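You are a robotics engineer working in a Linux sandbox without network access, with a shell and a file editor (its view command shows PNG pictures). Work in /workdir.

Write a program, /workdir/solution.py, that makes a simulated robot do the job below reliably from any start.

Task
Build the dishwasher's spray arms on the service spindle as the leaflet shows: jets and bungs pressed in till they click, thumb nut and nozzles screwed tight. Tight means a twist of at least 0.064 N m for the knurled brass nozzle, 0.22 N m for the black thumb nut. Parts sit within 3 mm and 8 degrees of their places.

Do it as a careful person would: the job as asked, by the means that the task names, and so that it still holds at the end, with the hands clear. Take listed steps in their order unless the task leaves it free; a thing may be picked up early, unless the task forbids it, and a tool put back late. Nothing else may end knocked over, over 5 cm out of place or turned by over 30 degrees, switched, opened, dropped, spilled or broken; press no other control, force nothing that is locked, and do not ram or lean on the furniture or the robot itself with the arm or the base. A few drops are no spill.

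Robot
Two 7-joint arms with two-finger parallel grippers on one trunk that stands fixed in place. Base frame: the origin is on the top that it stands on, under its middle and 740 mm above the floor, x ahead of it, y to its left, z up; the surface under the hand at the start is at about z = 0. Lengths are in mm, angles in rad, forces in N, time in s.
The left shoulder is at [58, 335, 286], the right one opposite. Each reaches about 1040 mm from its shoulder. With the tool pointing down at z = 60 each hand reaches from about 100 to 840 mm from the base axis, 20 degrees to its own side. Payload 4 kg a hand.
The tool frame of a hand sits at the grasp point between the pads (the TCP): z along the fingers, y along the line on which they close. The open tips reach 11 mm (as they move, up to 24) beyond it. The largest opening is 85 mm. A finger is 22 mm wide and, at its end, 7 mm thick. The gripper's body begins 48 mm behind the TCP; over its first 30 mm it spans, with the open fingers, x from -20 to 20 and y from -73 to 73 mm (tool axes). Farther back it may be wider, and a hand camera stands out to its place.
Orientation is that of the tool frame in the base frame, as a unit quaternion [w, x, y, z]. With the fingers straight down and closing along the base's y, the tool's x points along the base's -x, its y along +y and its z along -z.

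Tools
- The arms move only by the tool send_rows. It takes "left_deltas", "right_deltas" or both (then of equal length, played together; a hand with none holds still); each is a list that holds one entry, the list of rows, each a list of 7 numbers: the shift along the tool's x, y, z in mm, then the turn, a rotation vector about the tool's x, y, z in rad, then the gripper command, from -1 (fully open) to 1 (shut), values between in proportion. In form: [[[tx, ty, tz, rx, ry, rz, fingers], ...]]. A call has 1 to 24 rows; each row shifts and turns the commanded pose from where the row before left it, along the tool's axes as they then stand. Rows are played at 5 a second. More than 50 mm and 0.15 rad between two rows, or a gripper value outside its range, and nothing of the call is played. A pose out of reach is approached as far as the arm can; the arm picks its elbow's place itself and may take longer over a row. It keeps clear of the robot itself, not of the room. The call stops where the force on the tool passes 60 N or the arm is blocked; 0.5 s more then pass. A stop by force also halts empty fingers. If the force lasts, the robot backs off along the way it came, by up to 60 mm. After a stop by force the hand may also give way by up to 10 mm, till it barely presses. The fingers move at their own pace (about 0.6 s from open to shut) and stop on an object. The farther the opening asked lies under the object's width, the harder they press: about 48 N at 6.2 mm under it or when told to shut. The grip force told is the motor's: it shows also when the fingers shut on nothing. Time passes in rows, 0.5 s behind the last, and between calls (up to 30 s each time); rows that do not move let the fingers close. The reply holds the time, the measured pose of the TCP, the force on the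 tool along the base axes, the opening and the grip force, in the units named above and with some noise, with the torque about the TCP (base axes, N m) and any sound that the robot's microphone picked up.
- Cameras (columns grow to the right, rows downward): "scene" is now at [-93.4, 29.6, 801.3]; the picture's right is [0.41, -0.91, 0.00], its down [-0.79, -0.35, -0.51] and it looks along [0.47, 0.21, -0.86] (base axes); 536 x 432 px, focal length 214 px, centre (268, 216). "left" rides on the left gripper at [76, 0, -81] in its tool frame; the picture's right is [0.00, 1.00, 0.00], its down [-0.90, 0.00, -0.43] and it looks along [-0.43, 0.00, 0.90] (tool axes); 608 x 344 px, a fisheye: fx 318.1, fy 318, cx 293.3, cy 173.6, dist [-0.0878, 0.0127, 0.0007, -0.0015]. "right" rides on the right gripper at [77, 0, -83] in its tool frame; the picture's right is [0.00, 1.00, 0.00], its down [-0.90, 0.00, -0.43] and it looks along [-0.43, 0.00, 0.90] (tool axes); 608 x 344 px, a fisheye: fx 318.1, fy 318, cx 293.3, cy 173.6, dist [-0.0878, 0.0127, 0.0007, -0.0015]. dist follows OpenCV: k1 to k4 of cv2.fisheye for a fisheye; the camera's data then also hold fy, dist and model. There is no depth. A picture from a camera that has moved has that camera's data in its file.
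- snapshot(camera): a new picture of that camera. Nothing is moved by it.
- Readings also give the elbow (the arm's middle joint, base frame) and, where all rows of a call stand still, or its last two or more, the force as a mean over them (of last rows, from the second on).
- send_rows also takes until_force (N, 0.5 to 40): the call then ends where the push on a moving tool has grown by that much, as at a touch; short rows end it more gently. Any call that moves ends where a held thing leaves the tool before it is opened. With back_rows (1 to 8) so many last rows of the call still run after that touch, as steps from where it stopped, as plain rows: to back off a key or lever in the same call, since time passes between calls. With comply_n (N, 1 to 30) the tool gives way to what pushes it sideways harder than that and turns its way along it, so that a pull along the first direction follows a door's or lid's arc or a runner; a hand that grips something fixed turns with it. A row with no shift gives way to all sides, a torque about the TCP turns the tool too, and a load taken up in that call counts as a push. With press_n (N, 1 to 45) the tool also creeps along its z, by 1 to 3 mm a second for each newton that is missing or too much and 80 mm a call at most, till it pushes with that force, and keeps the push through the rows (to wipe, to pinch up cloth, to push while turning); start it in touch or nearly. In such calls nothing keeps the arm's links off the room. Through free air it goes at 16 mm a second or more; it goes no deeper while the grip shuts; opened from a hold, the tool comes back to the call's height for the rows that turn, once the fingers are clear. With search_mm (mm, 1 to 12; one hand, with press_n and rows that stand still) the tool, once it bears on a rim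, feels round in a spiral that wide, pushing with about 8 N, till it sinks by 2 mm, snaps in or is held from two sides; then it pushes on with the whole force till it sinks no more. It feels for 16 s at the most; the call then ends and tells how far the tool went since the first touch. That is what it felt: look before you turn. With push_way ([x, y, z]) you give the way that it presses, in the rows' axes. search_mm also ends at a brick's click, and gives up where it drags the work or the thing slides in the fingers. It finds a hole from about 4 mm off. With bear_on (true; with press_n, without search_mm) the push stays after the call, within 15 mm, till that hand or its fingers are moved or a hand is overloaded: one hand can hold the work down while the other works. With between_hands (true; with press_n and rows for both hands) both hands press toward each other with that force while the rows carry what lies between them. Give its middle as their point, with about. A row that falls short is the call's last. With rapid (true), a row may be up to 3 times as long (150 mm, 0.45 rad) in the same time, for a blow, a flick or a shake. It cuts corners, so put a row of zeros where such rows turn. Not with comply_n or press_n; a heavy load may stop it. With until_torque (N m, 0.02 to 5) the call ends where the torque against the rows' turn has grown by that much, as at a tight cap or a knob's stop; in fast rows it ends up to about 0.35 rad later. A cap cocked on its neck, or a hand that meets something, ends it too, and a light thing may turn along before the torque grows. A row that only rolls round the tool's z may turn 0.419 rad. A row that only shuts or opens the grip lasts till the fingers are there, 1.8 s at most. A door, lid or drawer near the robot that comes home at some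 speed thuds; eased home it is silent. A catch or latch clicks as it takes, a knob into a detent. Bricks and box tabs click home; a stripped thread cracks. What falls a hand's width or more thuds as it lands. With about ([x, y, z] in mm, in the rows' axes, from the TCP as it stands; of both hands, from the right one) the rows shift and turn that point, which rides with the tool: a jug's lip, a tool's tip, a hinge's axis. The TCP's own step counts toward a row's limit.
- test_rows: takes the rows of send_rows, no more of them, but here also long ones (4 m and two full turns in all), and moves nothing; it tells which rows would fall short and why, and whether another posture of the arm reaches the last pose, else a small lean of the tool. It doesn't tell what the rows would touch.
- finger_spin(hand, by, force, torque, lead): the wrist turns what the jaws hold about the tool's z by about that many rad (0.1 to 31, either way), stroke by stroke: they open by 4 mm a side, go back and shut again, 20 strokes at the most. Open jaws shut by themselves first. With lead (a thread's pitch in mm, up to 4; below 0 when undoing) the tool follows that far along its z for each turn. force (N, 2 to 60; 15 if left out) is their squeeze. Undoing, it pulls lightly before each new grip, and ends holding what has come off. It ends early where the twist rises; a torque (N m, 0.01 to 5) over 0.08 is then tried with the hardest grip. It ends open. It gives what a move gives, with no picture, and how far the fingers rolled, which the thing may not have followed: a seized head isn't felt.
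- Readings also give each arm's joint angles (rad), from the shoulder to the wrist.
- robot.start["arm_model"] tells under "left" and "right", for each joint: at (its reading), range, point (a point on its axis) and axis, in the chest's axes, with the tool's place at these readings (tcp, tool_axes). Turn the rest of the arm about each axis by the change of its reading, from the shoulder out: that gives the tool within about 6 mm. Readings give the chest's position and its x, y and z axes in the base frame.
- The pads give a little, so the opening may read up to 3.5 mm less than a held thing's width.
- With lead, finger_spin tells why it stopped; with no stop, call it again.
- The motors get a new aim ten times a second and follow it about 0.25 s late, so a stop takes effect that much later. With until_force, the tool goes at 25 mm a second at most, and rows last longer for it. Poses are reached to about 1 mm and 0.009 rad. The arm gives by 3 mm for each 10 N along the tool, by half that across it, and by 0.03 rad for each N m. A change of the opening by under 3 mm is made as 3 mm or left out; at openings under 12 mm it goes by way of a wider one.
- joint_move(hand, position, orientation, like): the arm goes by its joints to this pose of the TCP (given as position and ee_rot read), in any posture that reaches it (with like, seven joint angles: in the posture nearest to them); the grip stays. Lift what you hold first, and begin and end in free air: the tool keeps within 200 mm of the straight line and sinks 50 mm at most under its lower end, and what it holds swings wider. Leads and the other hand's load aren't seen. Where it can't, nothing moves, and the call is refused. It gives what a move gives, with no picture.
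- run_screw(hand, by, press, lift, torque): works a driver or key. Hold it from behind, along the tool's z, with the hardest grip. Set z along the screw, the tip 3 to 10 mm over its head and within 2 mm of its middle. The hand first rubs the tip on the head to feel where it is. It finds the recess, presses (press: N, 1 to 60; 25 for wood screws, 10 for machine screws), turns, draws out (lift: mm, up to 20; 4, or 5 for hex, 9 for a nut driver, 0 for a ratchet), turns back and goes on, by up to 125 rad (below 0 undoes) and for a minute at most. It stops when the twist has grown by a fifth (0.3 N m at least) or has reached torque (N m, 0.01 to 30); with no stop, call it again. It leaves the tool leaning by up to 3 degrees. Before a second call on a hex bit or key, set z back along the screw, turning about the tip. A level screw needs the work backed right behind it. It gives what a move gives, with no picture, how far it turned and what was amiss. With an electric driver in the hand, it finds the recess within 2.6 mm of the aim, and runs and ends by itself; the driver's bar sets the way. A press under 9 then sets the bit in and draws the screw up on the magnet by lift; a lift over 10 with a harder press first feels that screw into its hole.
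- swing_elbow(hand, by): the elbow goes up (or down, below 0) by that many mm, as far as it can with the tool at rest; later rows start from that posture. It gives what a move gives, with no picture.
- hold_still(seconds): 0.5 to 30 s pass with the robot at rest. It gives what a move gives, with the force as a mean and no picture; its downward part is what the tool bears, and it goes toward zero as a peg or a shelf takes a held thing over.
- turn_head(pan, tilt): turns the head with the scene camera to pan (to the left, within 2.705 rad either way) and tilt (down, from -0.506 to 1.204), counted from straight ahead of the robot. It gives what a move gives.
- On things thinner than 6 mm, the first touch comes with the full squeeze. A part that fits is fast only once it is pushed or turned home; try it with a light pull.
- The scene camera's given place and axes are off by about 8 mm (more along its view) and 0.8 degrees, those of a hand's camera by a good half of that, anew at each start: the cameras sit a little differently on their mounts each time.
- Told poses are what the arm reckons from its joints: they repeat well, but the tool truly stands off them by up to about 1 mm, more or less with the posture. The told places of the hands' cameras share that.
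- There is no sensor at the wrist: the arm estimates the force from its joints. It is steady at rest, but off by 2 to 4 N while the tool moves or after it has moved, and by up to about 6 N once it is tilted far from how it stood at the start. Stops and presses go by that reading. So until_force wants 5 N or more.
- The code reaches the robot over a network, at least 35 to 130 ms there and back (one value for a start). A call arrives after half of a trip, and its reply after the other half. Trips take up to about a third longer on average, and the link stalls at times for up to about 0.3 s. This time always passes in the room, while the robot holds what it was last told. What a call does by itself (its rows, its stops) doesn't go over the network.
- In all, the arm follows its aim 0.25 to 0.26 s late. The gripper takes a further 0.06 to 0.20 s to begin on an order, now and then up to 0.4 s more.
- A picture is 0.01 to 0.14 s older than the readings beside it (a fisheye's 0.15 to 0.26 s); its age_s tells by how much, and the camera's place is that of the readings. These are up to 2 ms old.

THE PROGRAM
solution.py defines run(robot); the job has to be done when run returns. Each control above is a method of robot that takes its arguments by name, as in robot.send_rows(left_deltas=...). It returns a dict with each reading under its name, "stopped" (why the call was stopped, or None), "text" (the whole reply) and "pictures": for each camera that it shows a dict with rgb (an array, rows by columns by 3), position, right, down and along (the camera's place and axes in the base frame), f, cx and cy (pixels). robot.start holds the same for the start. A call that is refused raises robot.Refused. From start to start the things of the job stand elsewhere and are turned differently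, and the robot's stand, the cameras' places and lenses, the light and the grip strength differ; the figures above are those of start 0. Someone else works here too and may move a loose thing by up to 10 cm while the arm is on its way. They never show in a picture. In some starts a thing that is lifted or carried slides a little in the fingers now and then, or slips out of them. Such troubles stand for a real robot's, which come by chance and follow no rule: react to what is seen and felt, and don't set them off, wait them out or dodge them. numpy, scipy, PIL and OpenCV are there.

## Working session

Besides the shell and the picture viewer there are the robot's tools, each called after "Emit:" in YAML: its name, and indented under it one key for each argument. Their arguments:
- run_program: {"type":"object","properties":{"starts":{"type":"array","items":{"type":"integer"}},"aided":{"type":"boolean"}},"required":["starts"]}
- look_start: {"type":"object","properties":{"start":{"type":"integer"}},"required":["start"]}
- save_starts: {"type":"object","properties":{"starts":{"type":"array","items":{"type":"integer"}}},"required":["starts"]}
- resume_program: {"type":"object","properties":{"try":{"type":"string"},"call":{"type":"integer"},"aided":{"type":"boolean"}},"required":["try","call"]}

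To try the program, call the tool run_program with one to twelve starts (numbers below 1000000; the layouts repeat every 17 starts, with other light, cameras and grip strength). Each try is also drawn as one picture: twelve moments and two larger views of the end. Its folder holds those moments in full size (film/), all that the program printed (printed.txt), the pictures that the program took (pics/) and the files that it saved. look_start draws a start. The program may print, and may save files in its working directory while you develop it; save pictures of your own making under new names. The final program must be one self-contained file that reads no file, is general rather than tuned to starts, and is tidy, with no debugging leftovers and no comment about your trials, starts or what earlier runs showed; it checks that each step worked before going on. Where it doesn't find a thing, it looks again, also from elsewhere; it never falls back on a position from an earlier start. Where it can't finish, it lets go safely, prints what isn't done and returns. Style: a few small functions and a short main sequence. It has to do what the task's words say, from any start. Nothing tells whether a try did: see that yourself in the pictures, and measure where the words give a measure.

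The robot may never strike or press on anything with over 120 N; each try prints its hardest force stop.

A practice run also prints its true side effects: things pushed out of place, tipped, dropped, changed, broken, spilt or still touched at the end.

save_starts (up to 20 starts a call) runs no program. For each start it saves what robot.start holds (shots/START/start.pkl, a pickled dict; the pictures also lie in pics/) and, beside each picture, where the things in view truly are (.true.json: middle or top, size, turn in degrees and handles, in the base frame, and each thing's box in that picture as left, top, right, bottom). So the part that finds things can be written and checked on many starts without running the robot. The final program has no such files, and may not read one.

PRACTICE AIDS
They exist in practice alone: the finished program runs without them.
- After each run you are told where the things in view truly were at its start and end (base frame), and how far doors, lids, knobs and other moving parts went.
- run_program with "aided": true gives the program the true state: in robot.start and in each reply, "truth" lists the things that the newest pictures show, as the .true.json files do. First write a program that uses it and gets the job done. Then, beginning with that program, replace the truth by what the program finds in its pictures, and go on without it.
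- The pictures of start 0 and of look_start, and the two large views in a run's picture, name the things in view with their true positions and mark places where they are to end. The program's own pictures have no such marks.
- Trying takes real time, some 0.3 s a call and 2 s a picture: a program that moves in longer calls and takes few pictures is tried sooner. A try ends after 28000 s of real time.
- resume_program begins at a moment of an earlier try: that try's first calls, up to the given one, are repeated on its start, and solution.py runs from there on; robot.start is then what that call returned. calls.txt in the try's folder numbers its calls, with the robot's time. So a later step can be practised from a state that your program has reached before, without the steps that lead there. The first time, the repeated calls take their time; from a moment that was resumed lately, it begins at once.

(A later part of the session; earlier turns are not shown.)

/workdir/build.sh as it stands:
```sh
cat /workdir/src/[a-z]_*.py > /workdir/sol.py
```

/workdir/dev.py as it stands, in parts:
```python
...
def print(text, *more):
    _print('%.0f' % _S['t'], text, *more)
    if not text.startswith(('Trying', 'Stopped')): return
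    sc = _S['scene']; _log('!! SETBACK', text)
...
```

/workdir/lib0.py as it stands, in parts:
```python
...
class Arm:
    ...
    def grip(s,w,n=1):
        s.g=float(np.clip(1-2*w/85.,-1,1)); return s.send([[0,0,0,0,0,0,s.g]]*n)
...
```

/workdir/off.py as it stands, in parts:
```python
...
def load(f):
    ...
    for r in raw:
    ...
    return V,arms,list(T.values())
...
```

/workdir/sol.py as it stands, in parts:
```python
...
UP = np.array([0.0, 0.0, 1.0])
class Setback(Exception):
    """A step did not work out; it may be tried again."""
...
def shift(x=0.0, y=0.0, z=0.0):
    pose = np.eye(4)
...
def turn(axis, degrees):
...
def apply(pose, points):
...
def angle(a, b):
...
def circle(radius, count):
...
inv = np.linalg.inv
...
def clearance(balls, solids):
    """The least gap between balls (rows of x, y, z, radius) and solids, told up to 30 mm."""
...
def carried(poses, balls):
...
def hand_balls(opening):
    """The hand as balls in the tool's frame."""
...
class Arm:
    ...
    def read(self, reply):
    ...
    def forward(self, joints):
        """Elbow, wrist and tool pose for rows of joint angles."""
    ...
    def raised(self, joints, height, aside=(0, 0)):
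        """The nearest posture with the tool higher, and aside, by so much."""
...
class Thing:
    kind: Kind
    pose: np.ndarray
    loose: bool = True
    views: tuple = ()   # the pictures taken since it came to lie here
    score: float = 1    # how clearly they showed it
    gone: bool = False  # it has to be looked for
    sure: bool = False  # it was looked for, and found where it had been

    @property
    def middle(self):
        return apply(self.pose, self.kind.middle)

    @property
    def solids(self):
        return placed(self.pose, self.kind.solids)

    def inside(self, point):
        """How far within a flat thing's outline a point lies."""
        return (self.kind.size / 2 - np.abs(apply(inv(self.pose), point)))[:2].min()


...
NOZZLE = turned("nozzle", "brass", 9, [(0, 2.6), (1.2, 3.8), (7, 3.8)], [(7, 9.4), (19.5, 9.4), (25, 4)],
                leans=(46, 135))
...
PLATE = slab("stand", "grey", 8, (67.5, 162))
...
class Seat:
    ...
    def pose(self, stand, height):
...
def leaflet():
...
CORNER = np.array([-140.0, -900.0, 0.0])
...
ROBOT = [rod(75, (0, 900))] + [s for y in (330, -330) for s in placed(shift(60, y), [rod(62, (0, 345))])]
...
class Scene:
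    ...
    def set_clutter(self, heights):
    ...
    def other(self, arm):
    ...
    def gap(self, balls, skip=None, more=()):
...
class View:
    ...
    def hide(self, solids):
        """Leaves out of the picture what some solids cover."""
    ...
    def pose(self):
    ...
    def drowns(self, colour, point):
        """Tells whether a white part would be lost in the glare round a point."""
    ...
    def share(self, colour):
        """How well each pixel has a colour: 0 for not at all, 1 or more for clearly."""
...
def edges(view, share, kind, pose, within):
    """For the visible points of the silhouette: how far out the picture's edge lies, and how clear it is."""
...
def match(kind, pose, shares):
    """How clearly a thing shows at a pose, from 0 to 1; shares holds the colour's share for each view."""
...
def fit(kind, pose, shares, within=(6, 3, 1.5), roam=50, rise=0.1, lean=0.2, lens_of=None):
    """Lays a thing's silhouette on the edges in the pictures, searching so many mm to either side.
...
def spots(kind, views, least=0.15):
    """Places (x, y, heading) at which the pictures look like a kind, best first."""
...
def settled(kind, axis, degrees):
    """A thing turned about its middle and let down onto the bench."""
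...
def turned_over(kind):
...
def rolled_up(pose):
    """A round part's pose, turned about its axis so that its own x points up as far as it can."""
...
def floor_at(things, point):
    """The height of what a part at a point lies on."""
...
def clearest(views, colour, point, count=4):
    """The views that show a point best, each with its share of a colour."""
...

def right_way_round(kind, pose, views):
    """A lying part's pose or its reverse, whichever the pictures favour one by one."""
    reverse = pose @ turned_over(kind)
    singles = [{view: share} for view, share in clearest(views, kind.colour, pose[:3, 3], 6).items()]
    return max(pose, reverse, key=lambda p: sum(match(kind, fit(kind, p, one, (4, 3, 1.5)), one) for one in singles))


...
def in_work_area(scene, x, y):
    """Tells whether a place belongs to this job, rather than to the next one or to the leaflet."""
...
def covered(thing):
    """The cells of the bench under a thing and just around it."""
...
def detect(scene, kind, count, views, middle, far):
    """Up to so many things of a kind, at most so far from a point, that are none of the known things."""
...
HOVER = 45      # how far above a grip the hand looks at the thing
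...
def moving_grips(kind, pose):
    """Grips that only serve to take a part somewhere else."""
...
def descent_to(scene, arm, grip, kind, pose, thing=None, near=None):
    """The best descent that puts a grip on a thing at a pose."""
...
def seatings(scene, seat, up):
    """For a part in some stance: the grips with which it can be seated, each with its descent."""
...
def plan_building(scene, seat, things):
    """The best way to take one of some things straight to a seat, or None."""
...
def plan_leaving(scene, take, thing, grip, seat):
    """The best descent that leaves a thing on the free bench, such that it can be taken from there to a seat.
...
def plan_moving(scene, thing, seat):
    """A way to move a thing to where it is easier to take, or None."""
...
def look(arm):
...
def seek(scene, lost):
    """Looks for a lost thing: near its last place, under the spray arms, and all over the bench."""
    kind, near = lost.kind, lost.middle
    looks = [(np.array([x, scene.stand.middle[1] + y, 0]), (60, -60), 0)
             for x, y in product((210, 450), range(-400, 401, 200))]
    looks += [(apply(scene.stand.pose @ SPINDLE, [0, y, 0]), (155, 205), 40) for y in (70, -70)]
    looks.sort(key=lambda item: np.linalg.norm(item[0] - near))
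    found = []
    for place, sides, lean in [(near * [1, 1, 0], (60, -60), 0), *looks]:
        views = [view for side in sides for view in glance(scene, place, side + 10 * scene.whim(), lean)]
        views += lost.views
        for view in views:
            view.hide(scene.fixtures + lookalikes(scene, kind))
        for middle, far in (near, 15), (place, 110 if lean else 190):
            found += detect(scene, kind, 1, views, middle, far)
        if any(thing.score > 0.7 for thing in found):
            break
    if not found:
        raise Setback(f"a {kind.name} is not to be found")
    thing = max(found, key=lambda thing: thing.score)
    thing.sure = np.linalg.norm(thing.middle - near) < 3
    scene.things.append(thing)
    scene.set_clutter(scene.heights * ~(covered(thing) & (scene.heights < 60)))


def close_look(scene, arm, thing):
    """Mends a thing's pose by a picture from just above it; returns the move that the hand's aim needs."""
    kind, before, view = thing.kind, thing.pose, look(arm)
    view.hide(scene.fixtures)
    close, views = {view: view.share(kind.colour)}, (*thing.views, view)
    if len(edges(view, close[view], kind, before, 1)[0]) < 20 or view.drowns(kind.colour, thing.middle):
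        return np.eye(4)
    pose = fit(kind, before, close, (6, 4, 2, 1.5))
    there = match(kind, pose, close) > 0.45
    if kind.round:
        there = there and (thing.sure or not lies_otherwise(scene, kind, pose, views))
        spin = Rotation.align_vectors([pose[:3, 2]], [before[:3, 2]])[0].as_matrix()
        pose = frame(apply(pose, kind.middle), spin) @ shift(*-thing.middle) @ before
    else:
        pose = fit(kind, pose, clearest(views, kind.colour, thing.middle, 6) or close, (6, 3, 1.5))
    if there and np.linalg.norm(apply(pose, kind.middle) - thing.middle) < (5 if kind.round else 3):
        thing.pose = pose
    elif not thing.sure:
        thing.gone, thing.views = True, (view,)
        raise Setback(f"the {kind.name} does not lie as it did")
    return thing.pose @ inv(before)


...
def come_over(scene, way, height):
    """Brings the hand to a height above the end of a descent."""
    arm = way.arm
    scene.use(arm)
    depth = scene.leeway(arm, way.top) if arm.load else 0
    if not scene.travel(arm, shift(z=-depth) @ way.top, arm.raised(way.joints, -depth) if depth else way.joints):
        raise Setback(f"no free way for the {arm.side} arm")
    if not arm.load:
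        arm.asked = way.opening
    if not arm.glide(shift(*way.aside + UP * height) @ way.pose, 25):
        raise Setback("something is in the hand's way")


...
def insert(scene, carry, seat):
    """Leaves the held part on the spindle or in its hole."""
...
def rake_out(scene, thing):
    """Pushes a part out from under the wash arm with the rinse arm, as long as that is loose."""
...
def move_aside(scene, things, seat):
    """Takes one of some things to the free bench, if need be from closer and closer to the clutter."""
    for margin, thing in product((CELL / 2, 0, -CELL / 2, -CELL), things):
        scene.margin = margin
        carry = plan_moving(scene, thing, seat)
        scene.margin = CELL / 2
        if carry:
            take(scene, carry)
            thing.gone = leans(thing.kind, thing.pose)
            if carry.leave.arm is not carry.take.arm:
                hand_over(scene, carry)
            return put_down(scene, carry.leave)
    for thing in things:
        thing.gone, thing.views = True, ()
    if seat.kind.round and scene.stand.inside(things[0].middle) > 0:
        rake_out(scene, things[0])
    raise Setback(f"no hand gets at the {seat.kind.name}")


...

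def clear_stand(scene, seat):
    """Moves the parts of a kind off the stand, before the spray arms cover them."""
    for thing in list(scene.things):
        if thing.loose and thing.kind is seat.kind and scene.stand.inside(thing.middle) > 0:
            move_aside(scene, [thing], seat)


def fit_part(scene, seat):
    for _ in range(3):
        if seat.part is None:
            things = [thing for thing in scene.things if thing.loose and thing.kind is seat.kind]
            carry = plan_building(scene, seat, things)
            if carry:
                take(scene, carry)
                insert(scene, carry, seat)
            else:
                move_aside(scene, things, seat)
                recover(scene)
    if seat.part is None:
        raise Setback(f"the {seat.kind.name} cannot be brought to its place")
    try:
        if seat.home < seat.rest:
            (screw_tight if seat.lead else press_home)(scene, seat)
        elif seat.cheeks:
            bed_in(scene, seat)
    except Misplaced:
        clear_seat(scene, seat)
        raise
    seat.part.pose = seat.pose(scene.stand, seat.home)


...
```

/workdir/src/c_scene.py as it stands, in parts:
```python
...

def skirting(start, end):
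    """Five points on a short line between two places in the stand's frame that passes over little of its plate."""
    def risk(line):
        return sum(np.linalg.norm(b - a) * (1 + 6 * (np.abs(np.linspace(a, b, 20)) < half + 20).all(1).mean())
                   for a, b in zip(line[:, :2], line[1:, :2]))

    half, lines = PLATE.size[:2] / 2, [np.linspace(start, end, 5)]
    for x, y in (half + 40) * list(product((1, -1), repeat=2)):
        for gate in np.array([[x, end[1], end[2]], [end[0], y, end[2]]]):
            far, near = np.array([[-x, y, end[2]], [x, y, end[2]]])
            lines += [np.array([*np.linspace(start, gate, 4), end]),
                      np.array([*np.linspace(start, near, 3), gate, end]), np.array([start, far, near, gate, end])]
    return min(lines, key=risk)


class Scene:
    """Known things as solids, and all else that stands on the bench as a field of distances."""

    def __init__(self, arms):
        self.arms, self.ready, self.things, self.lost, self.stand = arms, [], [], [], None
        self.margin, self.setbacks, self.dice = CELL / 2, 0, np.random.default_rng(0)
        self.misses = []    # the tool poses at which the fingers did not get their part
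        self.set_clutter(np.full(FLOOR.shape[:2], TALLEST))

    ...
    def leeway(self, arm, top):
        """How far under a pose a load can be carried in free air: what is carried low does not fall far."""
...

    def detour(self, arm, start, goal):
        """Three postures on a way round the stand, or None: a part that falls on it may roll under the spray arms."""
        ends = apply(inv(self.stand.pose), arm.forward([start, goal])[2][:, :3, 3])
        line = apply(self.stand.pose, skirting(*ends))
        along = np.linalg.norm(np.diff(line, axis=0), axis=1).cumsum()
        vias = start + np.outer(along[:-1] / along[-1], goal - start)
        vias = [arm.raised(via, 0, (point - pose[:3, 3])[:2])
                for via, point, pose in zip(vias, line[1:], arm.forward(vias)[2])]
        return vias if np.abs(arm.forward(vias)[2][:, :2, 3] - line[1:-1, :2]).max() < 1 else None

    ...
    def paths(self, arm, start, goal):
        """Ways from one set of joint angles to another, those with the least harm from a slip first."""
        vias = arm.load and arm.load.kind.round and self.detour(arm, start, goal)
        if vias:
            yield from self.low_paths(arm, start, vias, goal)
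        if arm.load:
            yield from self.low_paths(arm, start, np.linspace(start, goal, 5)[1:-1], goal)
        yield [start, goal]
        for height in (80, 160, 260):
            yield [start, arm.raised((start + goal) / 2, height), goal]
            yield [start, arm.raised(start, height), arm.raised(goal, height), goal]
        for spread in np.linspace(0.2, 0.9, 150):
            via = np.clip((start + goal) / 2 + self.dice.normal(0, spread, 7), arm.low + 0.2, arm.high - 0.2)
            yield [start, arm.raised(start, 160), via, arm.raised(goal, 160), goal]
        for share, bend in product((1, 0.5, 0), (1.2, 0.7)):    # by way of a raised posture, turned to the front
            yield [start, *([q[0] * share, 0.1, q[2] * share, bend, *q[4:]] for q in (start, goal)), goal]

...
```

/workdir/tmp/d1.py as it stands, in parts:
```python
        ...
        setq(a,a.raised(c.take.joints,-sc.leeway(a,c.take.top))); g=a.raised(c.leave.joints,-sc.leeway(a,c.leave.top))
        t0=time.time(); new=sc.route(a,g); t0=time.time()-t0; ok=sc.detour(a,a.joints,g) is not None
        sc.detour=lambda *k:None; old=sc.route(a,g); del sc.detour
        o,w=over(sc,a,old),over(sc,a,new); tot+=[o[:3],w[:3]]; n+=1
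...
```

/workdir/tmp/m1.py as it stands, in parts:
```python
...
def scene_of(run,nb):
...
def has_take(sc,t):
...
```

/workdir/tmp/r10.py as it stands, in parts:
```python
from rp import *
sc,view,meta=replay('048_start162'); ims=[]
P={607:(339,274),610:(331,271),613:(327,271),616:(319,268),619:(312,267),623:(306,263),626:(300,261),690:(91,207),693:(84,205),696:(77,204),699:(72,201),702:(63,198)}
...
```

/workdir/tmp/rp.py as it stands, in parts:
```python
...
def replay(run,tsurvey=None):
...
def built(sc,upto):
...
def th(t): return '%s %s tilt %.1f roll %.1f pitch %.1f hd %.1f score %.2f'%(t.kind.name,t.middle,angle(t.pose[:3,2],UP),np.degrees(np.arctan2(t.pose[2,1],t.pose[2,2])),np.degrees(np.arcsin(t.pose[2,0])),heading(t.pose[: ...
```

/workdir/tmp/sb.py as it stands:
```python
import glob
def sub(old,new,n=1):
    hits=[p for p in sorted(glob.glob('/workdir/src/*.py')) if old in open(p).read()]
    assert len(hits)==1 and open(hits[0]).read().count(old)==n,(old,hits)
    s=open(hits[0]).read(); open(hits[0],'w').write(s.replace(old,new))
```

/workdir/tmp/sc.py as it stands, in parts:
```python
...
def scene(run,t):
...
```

View /workdir/tmp/a.png

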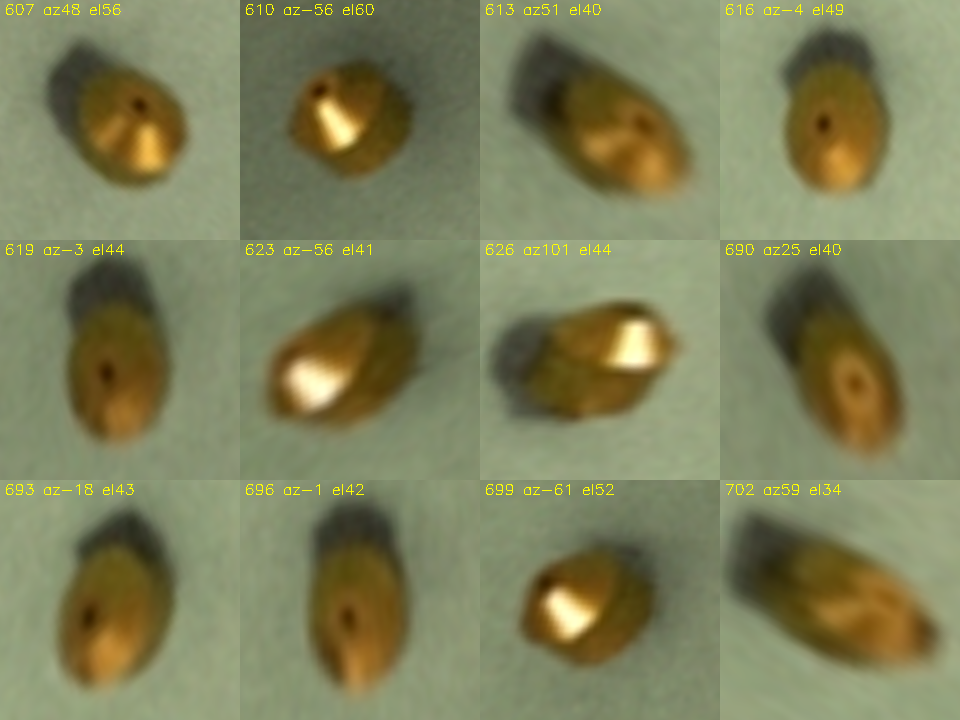

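```bash
cd /workdir
cat > tmp/r9.py <<'EOF'
from rp import *
sc,view,meta=replay('048_start162'); built(sc,13)
sc.things=[t for t in sc.things if not (t.kind is NOZZLE)]
ks=[607,610,613,616,619,623,626,629,690,693,696,699,702,705]
V={k:view(k) for k in ks}
for v in V.values(): v.hide(sc.fixtures)
for a,b in zip(ks[::2],ks[1::2]):
    p=V[a].pose[:3,3]
    print(a,b,'two',[th(t) for t in detect(sc,NOZZLE,3,[V[a],V[b]],p,500)],flush=True)
EOF
timeout 550 python3 tmp/r9.py 2>&1 | sed 's/roll [-0-9.]* pitch [-0-9.]* //g' | cut -c1-260
```

```text
607 610 two ['nozzle [200.88 452.6    9.37] tilt 90.0 hd -34.0 score 0.95', 'nozzle [331.46 271.23  10.58] tilt 46.0 hd -164.4 score 0.57']
613 616 two ['nozzle [201.57 452.25   9.4 ] tilt 90.0 hd 144.5 score 0.97', 'nozzle [321.02 269.09  10.59] tilt 46.0 hd 102.4 score 0.54']
619 623 two ['nozzle [201.52 452.66   9.4 ] tilt 90.0 hd 145.4 score 0.92', 'nozzle [313.64 267.3   11.67] tilt 135.0 hd 179.3 score 0.74']
626 629 two ['nozzle [202.07 451.96   9.34] tilt 90.0 hd 145.5 score 0.87', 'nozzle [300.3  261.53   9.4 ] tilt 90.0 hd -39.0 score 0.86']
690 693 two ['nozzle [ 84.7  204.7   10.58] tilt 46.0 hd -162.4 score 0.66']
696 699 two ['nozzle [ 71.07 201.54  10.58] tilt 46.0 hd -169.5 score 0.69']
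702 705 two ['nozzle [ 63.24 200.1   12.48] tilt 0.0 hd 96.6 score 0.63']
```

```bash
cd /workdir; cat > tmp/e2.py <<'EOF'
from sb import sub
sub('''    loose: bool = True
    views: tuple = ()   # the pictures taken since it came to lie here
    score: float = 1    # how clearly they showed it
    gone: bool = False  # it has to be looked for
    sure: bool = False  # it was looked for, and found where it had been
''','''    loose: bool = True
    views: tuple = ()       # the pictures taken since it came to lie here
    score: float = 1        # how clearly they showed it
    gone: bool = False      # it has to be looked for
    sure: bool = False      # it was looked for, and found where it had been
    astray: bool = False    # it is round and was found elsewhere, so it may not be at rest
''')
sub('''def right_way_round(kind, pose, views):
    """A lying part's pose or its reverse, whichever the pictures favour one by one."""
    reverse = pose @ turned_over(kind)
    singles = [{view: share} for view, share in clearest(views, kind.colour, pose[:3, 3], 6).items()]
    return max(pose, reverse, key=lambda p: sum(match(kind, fit(kind, p, one, (4, 3, 1.5)), one) for one in singles))
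''','''def match_singly(kind, pose, views, within=(4, 3, 1.5)):
    """How clearly a thing shows near a pose in the pictures, each taken by itself."""
    singles = [{view: share} for view, share in clearest(views, kind.colour, pose[:3, 3], 6).items()]
    return np.mean([match(kind, fit(kind, pose, one, within), one) for one in singles] or 0)


def right_way_round(kind, pose, views):
    """A lying part's pose or its reverse, whichever the pictures favour one by one."""
    return max(pose, pose @ turned_over(kind), key=lambda p: match_singly(kind, p, views))
''')
sub('''        for middle, far in (near, 15), (place, 110 if lean else 190):
            found += detect(scene, kind, 1, views, middle, far)
        if any(thing.score > 0.7 for thing in found):
            break
''','''        for middle, far in (near, 15), (place, 110 if lean else 190):
            for thing in detect(scene, kind, 1, views, middle, far):
                if kind.round:      # a part on the move shows in another place in each picture
                    thing.score = max(thing.score, match_singly(kind, thing.pose, views, (8, 4, 3, 1.5)) - 0.17)
                found.append(thing)
        if any(thing.score > 0.7 for thing in found):
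            break
''')
sub('''    thing.sure = np.linalg.norm(thing.middle - near) < 3
''','''    thing.sure = np.linalg.norm(thing.middle - near) < 3
    thing.astray = kind.round and not thing.sure
''')
sub('''def close_look(scene, arm, thing):
    """Mends a thing's pose by a picture from just above it; returns the move that the hand's aim needs."""
    kind, before, view = thing.kind, thing.pose, look(arm)
    view.hide(scene.fixtures)
    close, views = {view: view.share(kind.colour)}, (*thing.views, view)
    if len(edges(view, close[view], kind, before, 1)[0]) < 20 or view.drowns(kind.colour, thing.middle):
        return np.eye(4)
''','''def follow(scene, thing, view):
    """Mends the place of a part that has crept or rolled on since it was found."""
    kind, close = thing.kind, {view: view.share(thing.kind.colour)}
    others = [s for other in scene.things if other.kind is kind and other is not thing for s in other.solids]
    for x, y, _ in spots(kind, [view]):
        way = (x, y) - thing.middle[:2]
        if np.linalg.norm(way) < 60 and clearance(np.array([x, y, 11, 3]), others) > 0:
            pose = fit(kind, shift(*way) @ thing.pose, close, (6, 4, 2, 1.5))
            if match(kind, pose, close) > 0.55:
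                way = apply(pose, kind.middle) - thing.middle
                if np.linalg.norm(way) > 7:
                    thing.pose, thing.views = shift(*way) @ thing.pose, ()
                return


def close_look(scene, arm, thing):
    """Mends a thing's pose by a picture from just above it."""
    view = look(arm)
    view.hide(scene.fixtures)
    if thing.astray:
        follow(scene, thing, view)
    kind, before = thing.kind, thing.pose
    close, views = {view: view.share(kind.colour)}, (*thing.views, view)
    if len(edges(view, close[view], kind, before, 1)[0]) < 20 or view.drowns(kind.colour, thing.middle):
        return
''')
sub('''        raise Setback(f"the {kind.name} does not lie as it did")
    return thing.pose @ inv(before)
''','''        raise Setback(f"the {kind.name} does not lie as it did")
''')
sub('''    arm = way.arm
    come_over(scene, way, HOVER)
    pose = way.pose if grip.give else close_look(scene, arm, thing) @ way.pose
    thing.views, thing.sure, thing.gone = (), False, True
''','''    arm, hold, hand = way.arm, inv(thing.pose) @ way.pose, hand_balls(round(way.opening))
    come_over(scene, way, HOVER)
    if not grip.give:
        close_look(scene, arm, thing)
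    pose = thing.pose @ hold
    if thing.astray and np.linalg.norm((pose - way.pose)[:3, 3]) > 7 and scene.gap(carried(pose, hand), thing) < -1:
        raise Setback(f"the {thing.kind.name} has moved on")
    thing.views, thing.sure, thing.astray, thing.gone = (), False, False, True
''')
sub('''    """Moves the parts of a kind off the stand, before the spray arms cover them."""
    for thing in list(scene.things):
        if thing.loose and thing.kind is seat.kind and scene.stand.inside(thing.middle) > 0:
            move_aside(scene, [thing], seat)
''','''    """Moves the parts of a kind off the stand, before the spray arms cover them, and lays those down that fell."""
    for thing in sorted(scene.things, key=lambda thing: not thing.astray):
        if thing.loose and thing.kind is seat.kind and (scene.stand.inside(thing.middle) > 0 or leans_astray(thing)):
            move_aside(scene, [thing], seat)
'''.replace("leans_astray(thing)","thing.astray and scene.setbacks < 4").replace('''        if thing.loose and thing.kind is seat.kind and (scene.stand.inside(thing.middle) > 0 or thing.astray and scene.setbacks < 4):
''','''        if thing.loose and thing.kind is seat.kind and (scene.stand.inside(thing.middle) > 0 or urgent(scene, thing)):
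'''))
sub('''def clear_stand(scene, seat):''','''def urgent(scene, thing):
    """A part that fell comes first, unless that has led nowhere."""
    return thing.astray and scene.setbacks < 5


def clear_stand(scene, seat):''')
sub('''            carry = plan_building(scene, seat, things)
''','''            things = [thing for thing in things if urgent(scene, thing)] or things
            carry = plan_building(scene, seat, things)
''')
sub('''    if seat.kind.round and scene.stand.inside(things[0].middle) > 0:
        rake_out(scene, things[0])
''','''    inmost = max(things, key=lambda thing: scene.stand.inside(thing.middle))
    if seat.kind.round and scene.stand.inside(inmost.middle) > 0:
        rake_out(scene, inmost)
''')
EOF
cd tmp && python3 e2.py; cd ..; sh build.sh
cat > tmp/m3.py <<'EOF'
# which resting places near the robot have a grip?  m3.py run kind built n
from m1 import *
sc=scene_of(run,nb); rng=np.random.default_rng(1); y0=sc.stand.middle[1]
sc.things=[t for t in sc.things if not t.loose]
im=cv2.applyColorMap(np.uint8(255-np.clip(sc.heights*2,0,150)),cv2.COLORMAP_BONE)[::-1,::-1]; im=cv2.resize(im,None,fx=4,fy=4,interpolation=cv2.INTER_NEAREST)
X=lambda x,y:(int(im.shape[1]-(y-CORNER[1]+4)/2),int(im.shape[0]-(x-CORNER[0]+4)/2))
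for c,r in((0,0),75),((60,330),62),((60,-330),62): cv2.circle(im,X(*c),r//2,(0,0,0),1)
cv2.rectangle(im,X(*(sc.stand.middle[:2]+[67,162])),X(*(sc.stand.middle[:2]-[67,162])),(0,0,0),1)
t0=time.time()
for i in range(N):
    x,y,a=rng.uniform(-90,190),y0+rng.uniform(-480,480),rng.uniform(0,360)
    t=Thing(kind,shift(x,y,0)@turn('z',a)@settled(kind,'y',-90))
    if clearance(carried(t.pose,kind.balls),ROBOT)<0: continue
    sc.things.append(t); H=sc.heights; col=(0,0,255)
    if not in_work_area(sc,x,y): col=(200,0,200)
    else:
        sc.set_clutter(H*~(covered(t)&(H<60)))
        for m,c in((4,(0,170,0)),(-8,(255,120,0))):
            sc.margin=m
            if has_take(sc,t): col=c; break
        sc.set_clutter(H)
    sc.things.pop(); cv2.circle(im,X(x,y),3,col,-1); cv2.imwrite(f'/workdir/tmp/near_{run}.png',im)
    if time.time()-t0>420: break
EOF
(python3 tmp/m3.py 048_start160 JET 4 160 > tmp/m3a.txt 2>&1 &); python3 tmp/m3.py 048_start162 NOZZLE 13 160 2>&1 | tail; sleep 10; cat tmp/m3a.txt; python3 -c "
import cv2,numpy as np
cv2.imwrite('tmp/a.png',np.vstack([cv2.imread(f'tmp/near_048_start{s}.png') for s in (160,162)]))"
```

```text
(no output)
```

View /workdir/tmp/a.png

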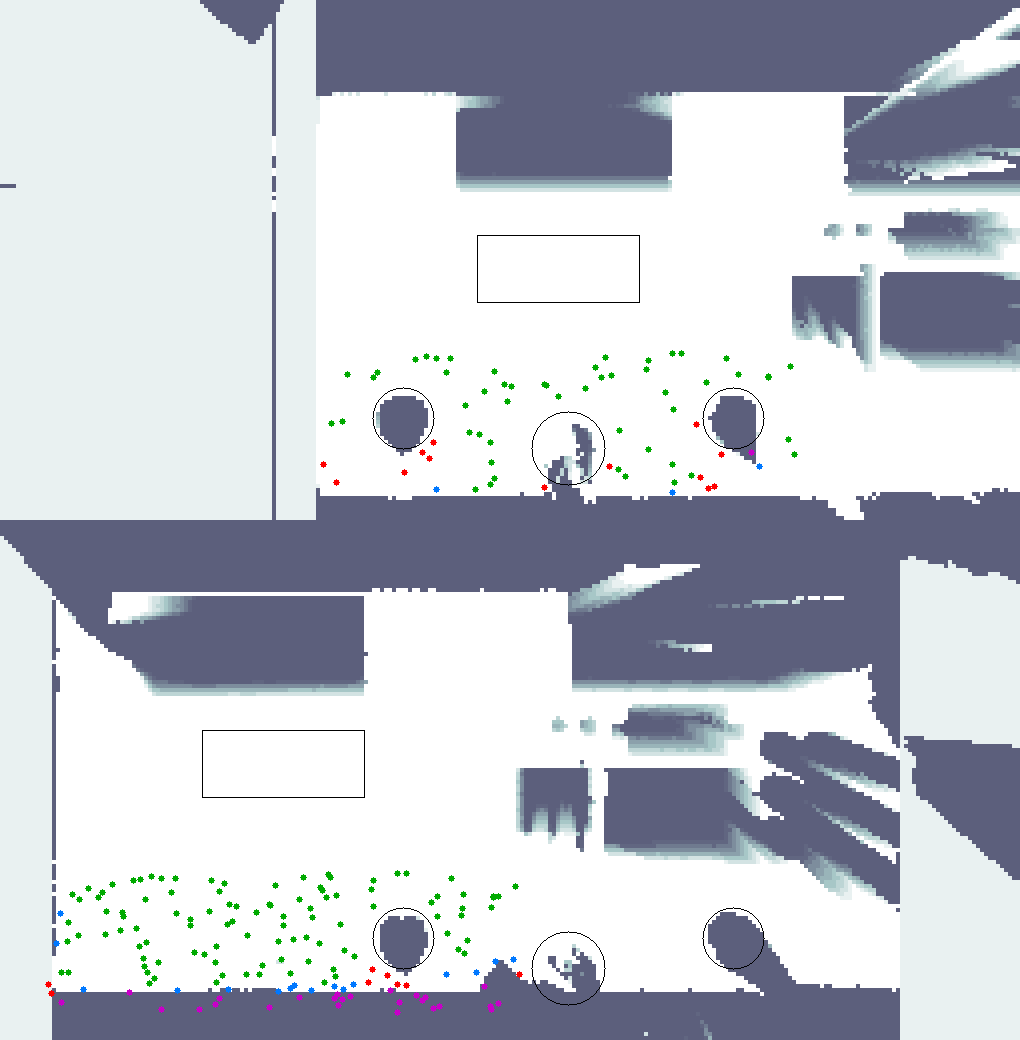

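```bash
cd /workdir; cat > tmp/e3.py <<'EOF'
from sb import sub
sub("np.arange(-20, 760, 2.0)","np.arange(-100, 760, 2.0)")
sub("for x, y in product((210, 450), range(-400, 401, 200))]","for x, y in product((30, 230, 450), range(-400, 401, 200))]")
EOF
cd tmp; python3 e3.py; cd ..; sh build.sh; cat > tmp/m4.py <<'EOF'
import sys; sys.argv=['','048_start162','NOZZLE','14','0']
from m1 import *
sc=scene_of(run,nb); sc.things=[t for t in sc.things if not t.loose]; seat=leaflet()[14]
print([a.side for a in sc.ready], sc.stand.middle)
for x,y in (71,201),(63,200),(85,205),(130,220),(300,260):
  for tilt,a in (46,15),(135,195),(0,0),(90,100):
    t=Thing(kind,rolled_up(shift(x,y,0)@turn('z',a)@settled(kind,'y',tilt))); sc.things.append(t); t0=time.time()
    b=plan_building(sc,seat,[t]); c=plan_moving(sc,t,seat)
    print(x,y,tilt,'take',has_take(sc,t),'build',bool(b),'move',bool(c),'%.1fs'%(time.time()-t0),flush=True); sc.things.pop()
EOF
timeout 500 python3 tmp/m4.py; python3 tmp/snaps.py 048_start162 1436 1500; sed -n 650,665p runs/048_start162/calls.txt
```

```text
['left'] [407.27 569.49   4.  ]
71 201 46 take False build False move False 2.7s
71 201 135 take False build False move False 2.7s
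71 201 0 take True build True move True 3.3s
71 201 90 take True build False move True 2.9s
63 200 46 take False build False move False 2.4s
63 200 135 take False build False move False 2.6s
63 200 0 take True build True move True 3.2s
63 200 90 take True build False move True 2.8s
85 205 46 take True build False move False 6.0s
85 205 135 take True build False move False 5.7s
85 205 0 take True build True move True 3.1s
85 205 90 take True build False move True 2.6s
130 220 46 take True build False move False 5.2s
130 220 135 take True build False move False 5.1s
130 220 0 take True build True move True 3.2s
130 220 90 take True build False move True 2.1s
300 260 46 take True build False move False 7.5s
300 260 135 take True build False move False 7.4s
300 260 0 take True build True move True 3.4s
300 260 90 take True build False move True 2.4s
629 1437.1 685_left.json [381. 197. 123.] looks at [283. 275.]
634 1444.3 690_left.json [388. 346. 283.] looks at [292. 252.]
637 1450.5 693_left.json [334. 126. 248.] looks at [284. 331.]
640 1456.4 696_left.json [346. 201. 248.] looks at [140. 153.]
643 1461.5 699_left.json [170.  37. 248.] looks at [231. 239.]
646 1468.4 702_left.json [247. 504. 248.] looks at [191. 300.]
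649 1473.1 705_left.json [309. 271. 248.] looks at [159. 421.]
652 1479.2 709_left.json [547. 244. 282.] looks at [438. 162.]
655 1486.0 712_left.json [469.  32. 248.] looks at [441. 241.]
658 1493.3 715_left.json [501. 481. 282.] looks at [444. 357.]
661 1499.9 718_left.json [532. 257. 248.] looks at [407. 427.]
650 1478.2 s joint_move
651 1478.9 s send_rows
652 1479.2 s snapshot
653 1484.9 s joint_move
654 1485.6 s send_rows
655 1486.0 s snapshot
656 1492.0 s joint_move
657 1492.8 s send_rows
658 1493.3 s snapshot
659 1498.8 s joint_move
660 1499.5 s send_rows
661 1499.9 s snapshot
662 1501.5 s joint_move
663 1507.4 s joint_move
664 1508.9 s joint_move
665 1509.6 s send_rows
```

```bash
cd /workdir; cat > tmp/m5.py <<'EOF'
import sys; sys.argv=['','048_start162','NOZZLE','14','0']
from m1 import *
sc=scene_of(run,nb); sc.things=[t for t in sc.things if not t.loose]; seat=leaflet()[14]; arm=sc.ready[0]
print([(round(angle(g.pose[:3,2],-UP)),bool(d)) for g,d in seatings(sc,seat,0)])
for tilt,a in (46,15),(46,100),(135,195),(90,100):
    t=Thing(kind,rolled_up(shift(300,260,0)@turn('z',a)@settled(kind,'y',tilt))); sc.things.append(t)
    T=[(d.cost,g,d) for g in moving_grips(kind,t.pose) for d in [descent_to(sc,arm,g,kind,t.pose,t)] if d]
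    print(tilt,a,len(T))
    for c,g,d in sorted(T,key=lambda o:o[0])[:8]:
        L=settled(kind,'y',-90)@g.pose
        print('   cost %.1f gc %.1f w %.1f take tilt %.0f leave tilt %.0f entry %d'%(c,g.cost,g.width,angle(d.pose[:3,2],-UP),angle(L[:3,2],-UP),g.entry),'floor gap %.1f'%sc.gap(carried(shift(300,260)@L,hand_balls(round(g.width+7))),t),bool(plan_leaving(sc,d,t,replace(g,entry=0),seat)),flush=True)
    sc.things.pop()
EOF
timeout 500 python3 tmp/m5.py
```

```text
[(58, True), (65, True), (69, True), (74, True), (80, True)]
46 15 20
   cost 1.6 gc 1.4 w 18.8 take tilt 24 leave tilt 68 entry 50 floor gap -40.9 False
   cost 1.9 gc 1.6 w 18.8 take tilt 34 leave tilt 78 entry 50 floor gap -63.2 False
   cost 2.2 gc 1.1 w 18.8 take tilt 11 leave tilt 55 entry 50 floor gap -37.1 False
   cost 2.2 gc 1.4 w 18.8 take tilt 24 leave tilt 68 entry 50 floor gap -39.4 False
   cost 2.6 gc 1.6 w 18.8 take tilt 34 leave tilt 78 entry 50 floor gap -36.0 False
   cost 2.7 gc 1.1 w 18.8 take tilt 11 leave tilt 55 entry 50 floor gap -37.1 True
   cost 3.7 gc 3.3 w 21.4 take tilt 16 leave tilt 55 entry 50 floor gap -78.9 False
   cost 3.9 gc 3.6 w 21.4 take tilt 27 leave tilt 68 entry 50 floor gap -104.3 False
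46 100 77
   cost 0.7 gc 0.2 w 18.8 take tilt 34 leave tilt 10 entry 0 floor gap 1.9 True
   cost 0.9 gc 0.2 w 18.8 take tilt 34 leave tilt 10 entry 0 floor gap 1.9 True
   cost 1.0 gc 0.4 w 18.8 take tilt 24 leave tilt 20 entry 0 floor gap 2.1 True
   cost 1.2 gc 0.4 w 18.8 take tilt 24 leave tilt 20 entry 0 floor gap 2.1 True
   cost 1.3 gc 0.8 w 18.8 take tilt 29 leave tilt 15 entry 0 floor gap 2.0 True
   cost 1.5 gc 0.8 w 18.8 take tilt 29 leave tilt 15 entry 0 floor gap 2.0 True
   cost 2.0 gc 1.4 w 18.8 take tilt 36 leave tilt 16 entry 0 floor gap 2.1 True
   cost 2.0 gc 1.4 w 18.8 take tilt 36 leave tilt 16 entry 0 floor gap 2.1 True
135 195 18
   cost 1.6 gc 1.4 w 18.8 take tilt 23 leave tilt 68 entry 50 floor gap -40.9 False
   cost 1.9 gc 1.6 w 18.8 take tilt 33 leave tilt 78 entry 50 floor gap -63.2 False
   cost 2.2 gc 1.4 w 18.8 take tilt 23 leave tilt 68 entry 50 floor gap -2.7 False
   cost 2.3 gc 1.1 w 18.8 take tilt 10 leave tilt 55 entry 50 floor gap -10.5 False
   cost 2.5 gc 1.6 w 18.8 take tilt 33 leave tilt 78 entry 50 floor gap -22.6 False
   cost 2.9 gc 1.1 w 18.8 take tilt 10 leave tilt 55 entry 50 floor gap 2.2 True
   cost 3.9 gc 3.3 w 21.4 take tilt 15 leave tilt 55 entry 50 floor gap -10.5 False
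   cost 3.9 gc 3.6 w 21.4 take tilt 26 leave tilt 68 entry 50 floor gap -41.0 False
90 100 340
   cost 1.1 gc 0.6 w 18.8 take tilt 30 leave tilt 30 entry 0 floor gap 2.2 True
   cost 1.3 gc 0.6 w 18.8 take tilt 30 leave tilt 30 entry 0 floor gap 2.2 True
   cost 1.4 gc 1.1 w 25.0 take tilt 20 leave tilt 20 entry 0 floor gap 2.3 True
   cost 1.4 gc 0.4 w 18.8 take tilt 20 leave tilt 20 entry 0 floor gap 2.1 True
   cost 1.5 gc 0.8 w 18.8 take tilt 40 leave tilt 40 entry 0 floor gap 2.3 True
   cost 1.5 gc 0.4 w 18.8 take tilt 20 leave tilt 20 entry 0 floor gap 2.1 True
   cost 1.6 gc 1.3 w 25.0 take tilt 30 leave tilt 30 entry 0 floor gap 2.4 True
   cost 1.8 gc 1.4 w 18.8 take tilt 16 leave tilt 16 entry 0 floor gap 2.1 True
```

```bash
cd /workdir; cat > tmp/e4.py <<'EOF'
from sb import sub
sub("if len(takes) > 3 and grip.cost","if len(takes) > 11 and grip.cost")
sub("sorted(takes, key=lambda option: option[0])[:4]:","sorted(takes, key=lambda option: option[0])[:12]:")
EOF
cd tmp; python3 e4.py; cd ..; sh build.sh; cat > tmp/m6.py <<'EOF'
# random rests on the open bench: is there a plan?  m6.py run kind built n
from m1 import *
sc=scene_of(run,nb); sc.things=[t for t in sc.things if not t.loose]; seat=next(s for s in leaflet()[nb:] if s.kind is kind); rng=np.random.default_rng(2); y0=sc.stand.middle[1]
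res={}; T0=time.time()
while sum(map(len,res.values()))<N and time.time()-T0<480:
    x,y,a=rng.uniform(20,560),y0+rng.uniform(-420,420),rng.uniform(0,360); tilt=rng.choice([*kind.leans,*kind.leans,90,180])
    fl=floor_at(sc.things,np.array([x,y,0]))
    t=Thing(kind,rolled_up(shift(x,y,fl)@turn('z',a)@settled(kind,'y',tilt)))
    if fl or sc.gap(carried(shift(z=1)@t.pose,kind.balls))<-6 or sc.gap(np.array([x,y,40,30.]))<0: continue
    sc.things.append(t); t0=time.time(); c=plan_building(sc,seat,[t]) or plan_moving(sc,t,seat); t0=time.time()-t0
    if not c: print('  FAIL %.0f %.0f tilt %d hd %.0f take %s %.0fs'%(x,y,tilt,a,has_take(sc,t),t0),flush=True)
    res.setdefault(int(tilt),[]).append((bool(c),t0)); sc.things.pop()
print(run,kn,[a.side for a in sc.ready],{k:'%d/%d %.1fs'%(sum(o for o,_ in v),len(v),np.mean([t for _,t in v])) for k,v in res.items()})
EOF
(python3 tmp/m6.py 048_start160 BUNG 8 60 > tmp/m6a.txt 2>&1 &); python3 tmp/m6.py 048_start162 NOZZLE 14 60 2>&1 | tail -30; sleep 15; cat tmp/m6a.txt
```

```text
  FAIL 101 513 tilt 135 hd 241 take True 25s
  FAIL 78 237 tilt 46 hd 73 take False 1s
  FAIL 81 166 tilt 46 hd 300 take True 16s
  FAIL 343 980 tilt 46 hd 347 take True 13s
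  FAIL 32 420 tilt 135 hd 280 take True 4s
  FAIL 516 555 tilt 180 hd 237 take False 2s
048_start162 NOZZLE ['left'] {46: '22/25 4.5s', 135: '11/13 5.5s', 180: '12/13 4.0s', 90: '9/9 1.2s'}
048_start160 BUNG ['left', 'right'] {61: '31/31 2.9s', 90: '15/15 2.2s', 180: '14/14 3.5s'}
```

```bash
cd /workdir; cat > tmp/e5.py <<'EOF'
from sb import sub
import re
s=open('/workdir/src/c_scene.py').read()
a=s.index('def skirting('); b=s.index('class Scene')
s=s[:a]+'''def skirtings(start, end):
    """Lines between two places in the stand's frame that pass over less of its plate than the straight one."""
    def risk(line):
        return sum(np.linalg.norm(b - a) * (1 + 6 * (np.abs(np.linspace(a, b, 20)) < half + 20).all(1).mean())
                   for a, b in zip(line, line[1:]))

    half, lines = PLATE.size[:2] / 2, []
    for x, y in (half + 40) * list(product((1, -1), repeat=2)):
        for gate in (x, end[1]), (end[0], y):
            lines += [np.array([start, *corners, gate, end]) for corners in ([], [(x, y)], [(-x, y), (x, y)])]
    lines = {round(risk(line)): line for line in lines}
    return [lines[value] for value in sorted(lines) if value < 0.9 * risk([start, end])]


'''+s[b:]
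a=s.index('    def detour('); b=s.index('        if arm.load:\n            yield from self.low_paths(arm, start, np.linspace')
s=s[:a]+'''    def detours(self, arm, start, goal):
        """Postures on ways round the stand: a part that falls on it may roll under the spray arms."""
        ends = apply(inv(self.stand.pose), arm.forward([start, goal])[2][:, :3, 3])
        for line in skirtings(*ends[:, :2])[:5]:
            line = np.vstack([line[:1], *(np.linspace(a, b, int(np.linalg.norm(b - a) / 200) + 2)[1:]
                                          for a, b in zip(line, line[1:]))])
            line = apply(self.stand.pose, np.insert(line, 2, 0, 1))[:, :2]
            along = np.linalg.norm(np.diff(line, axis=0), axis=1).cumsum()
            vias = start + np.outer(along[:-1] / along[-1], goal - start)
            vias = [arm.raised(via, 0, point - pose[:2, 3])
                    for via, point, pose in zip(vias, line[1:], arm.forward(vias)[2])]
            if np.abs(arm.forward(vias)[2][:, :2, 3] - line[1:-1]).max() < 1:
                yield vias

    def low_paths(self, arm, start, vias, goal):
        """Ways through some postures, each raised or sunk; the low ones come first."""
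        lifts = [260 - pose[2, 3] - self.leeway(arm, shift(z=260 - pose[2, 3]) @ pose) for pose in arm.forward(vias)[2]]
        for more in sorted(product((0, 30, 70), repeat=3), key=sum):
            yield [start, *map(arm.raised, vias, lifts + np.interp(np.linspace(0, 2, len(vias)), range(3), more)), goal]

    def paths(self, arm, start, goal):
        """Ways from one set of joint angles to another, those with the least harm from a slip first."""
        if arm.load and arm.load.kind.round:
            for vias in self.detours(arm, start, goal):
                yield from self.low_paths(arm, start, vias, goal)
'''+s[b:]
open('/workdir/src/c_scene.py','w').write(s)
EOF
cd tmp; python3 e5.py; cd ..; sh build.sh; sed -i 's/ok=sc.detour(a,a.joints,g) is not None/ok=len(list(sc.detours(a,a.joints,g)))/; s/sc.detour=lambda \*k:None; old=sc.route(a,g); del sc.detour/sc.detours=lambda *k:[]; old=sc.route(a,g); del sc.detours/; s/'"''"' if ok else '"'no ik'"'/"%d lines, %d moves"%(ok,len(new)-1)/' tmp/d1.py
(for s in 160 158 166; do python3 tmp/d1.py 048_start$s; done > tmp/d1a.txt 2>&1 &) ; for s in 162 167 163; do python3 tmp/d1.py 048_start$s; done > tmp/d1b.txt 2>&1; sleep 20; grep -h "nozzle\|mean\|bung\|Error" tmp/d1a.txt tmp/d1b.txt
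```

```text
  bung          old 277/ 79 z 89  new 353/ 37 z 90 2 lines, 3 moves 0.0s
  bung          old 447/179 z144  new 649/ 36 z133 5 lines, 5 moves 0.1s
  nozzle        old 391/153 z147  new 937/ 29 z135 2 lines, 8 moves 0.5s
048_start160 mean old [370.13 154.45 117.72] new [513.22  60.33 117.  ]
  bung          old 182/ 54 z 96  new 188/ 33 z104 1 lines, 2 moves 0.0s
  bung          old 609/363 z130  new 718/ 33 z 95 5 lines, 5 moves 0.1s
  nozzle        old 311/266 z152  new 521/173 z170 1 lines, 4 moves 0.1s
  nozzle        old 405/270 z127  new 430/  0 z129 4 lines, 3 moves 0.2s
048_start158 mean old [321.   175.22 124.49] new [383.4   80.13 132.62]
  bung          old 265/149 z124  new 396/ 32 z 95 3 lines, 4 moves 0.0s
  nozzle        old 350/241 z153  new 1041/ 27 z178 3 lines, 7 moves 0.2s
048_start166 mean old [288.97 153.18 125.39] new [462.55  66.18 128.77]
  bung          old 196/162 z134  new 396/ 33 z139 5 lines, 3 moves 0.1s
  bung          old 826/529 z198  new 691/ 65 z126 5 lines, 5 moves 0.6s
048_start162 mean old [345.9  202.52 141.4 ] new [405.65  76.55 130.32]
  bung          old 140/117 z111  new 310/ 37 z107 2 lines, 3 moves 0.0s
  bung          old 520/184 z121  new 607/101 z125 3 lines, 4 moves 0.0s
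  nozzle        old 443/229 z112  new 468/ 22 z121 3 lines, 4 moves 0.2s
048_start167 mean old [338.48 176.91 122.25] new [418.02  72.52 117.47]
  bung          old 254/ 74 z 98  new 363/ 33 z 98 1 lines, 4 moves 0.1s
  bung          old 616/385 z117  new 684/ 81 z125 4 lines, 5 moves 0.5s
  nozzle        old 401/166 z169  new 692/ 31 z150 1 lines, 5 moves 0.1s
  nozzle        old 279/222 z159  new 757/  0 z177 3 lines, 4 moves 0.2s
048_start163 mean old [317.83 195.69 142.55] new [463.78  64.68 141.11]
```

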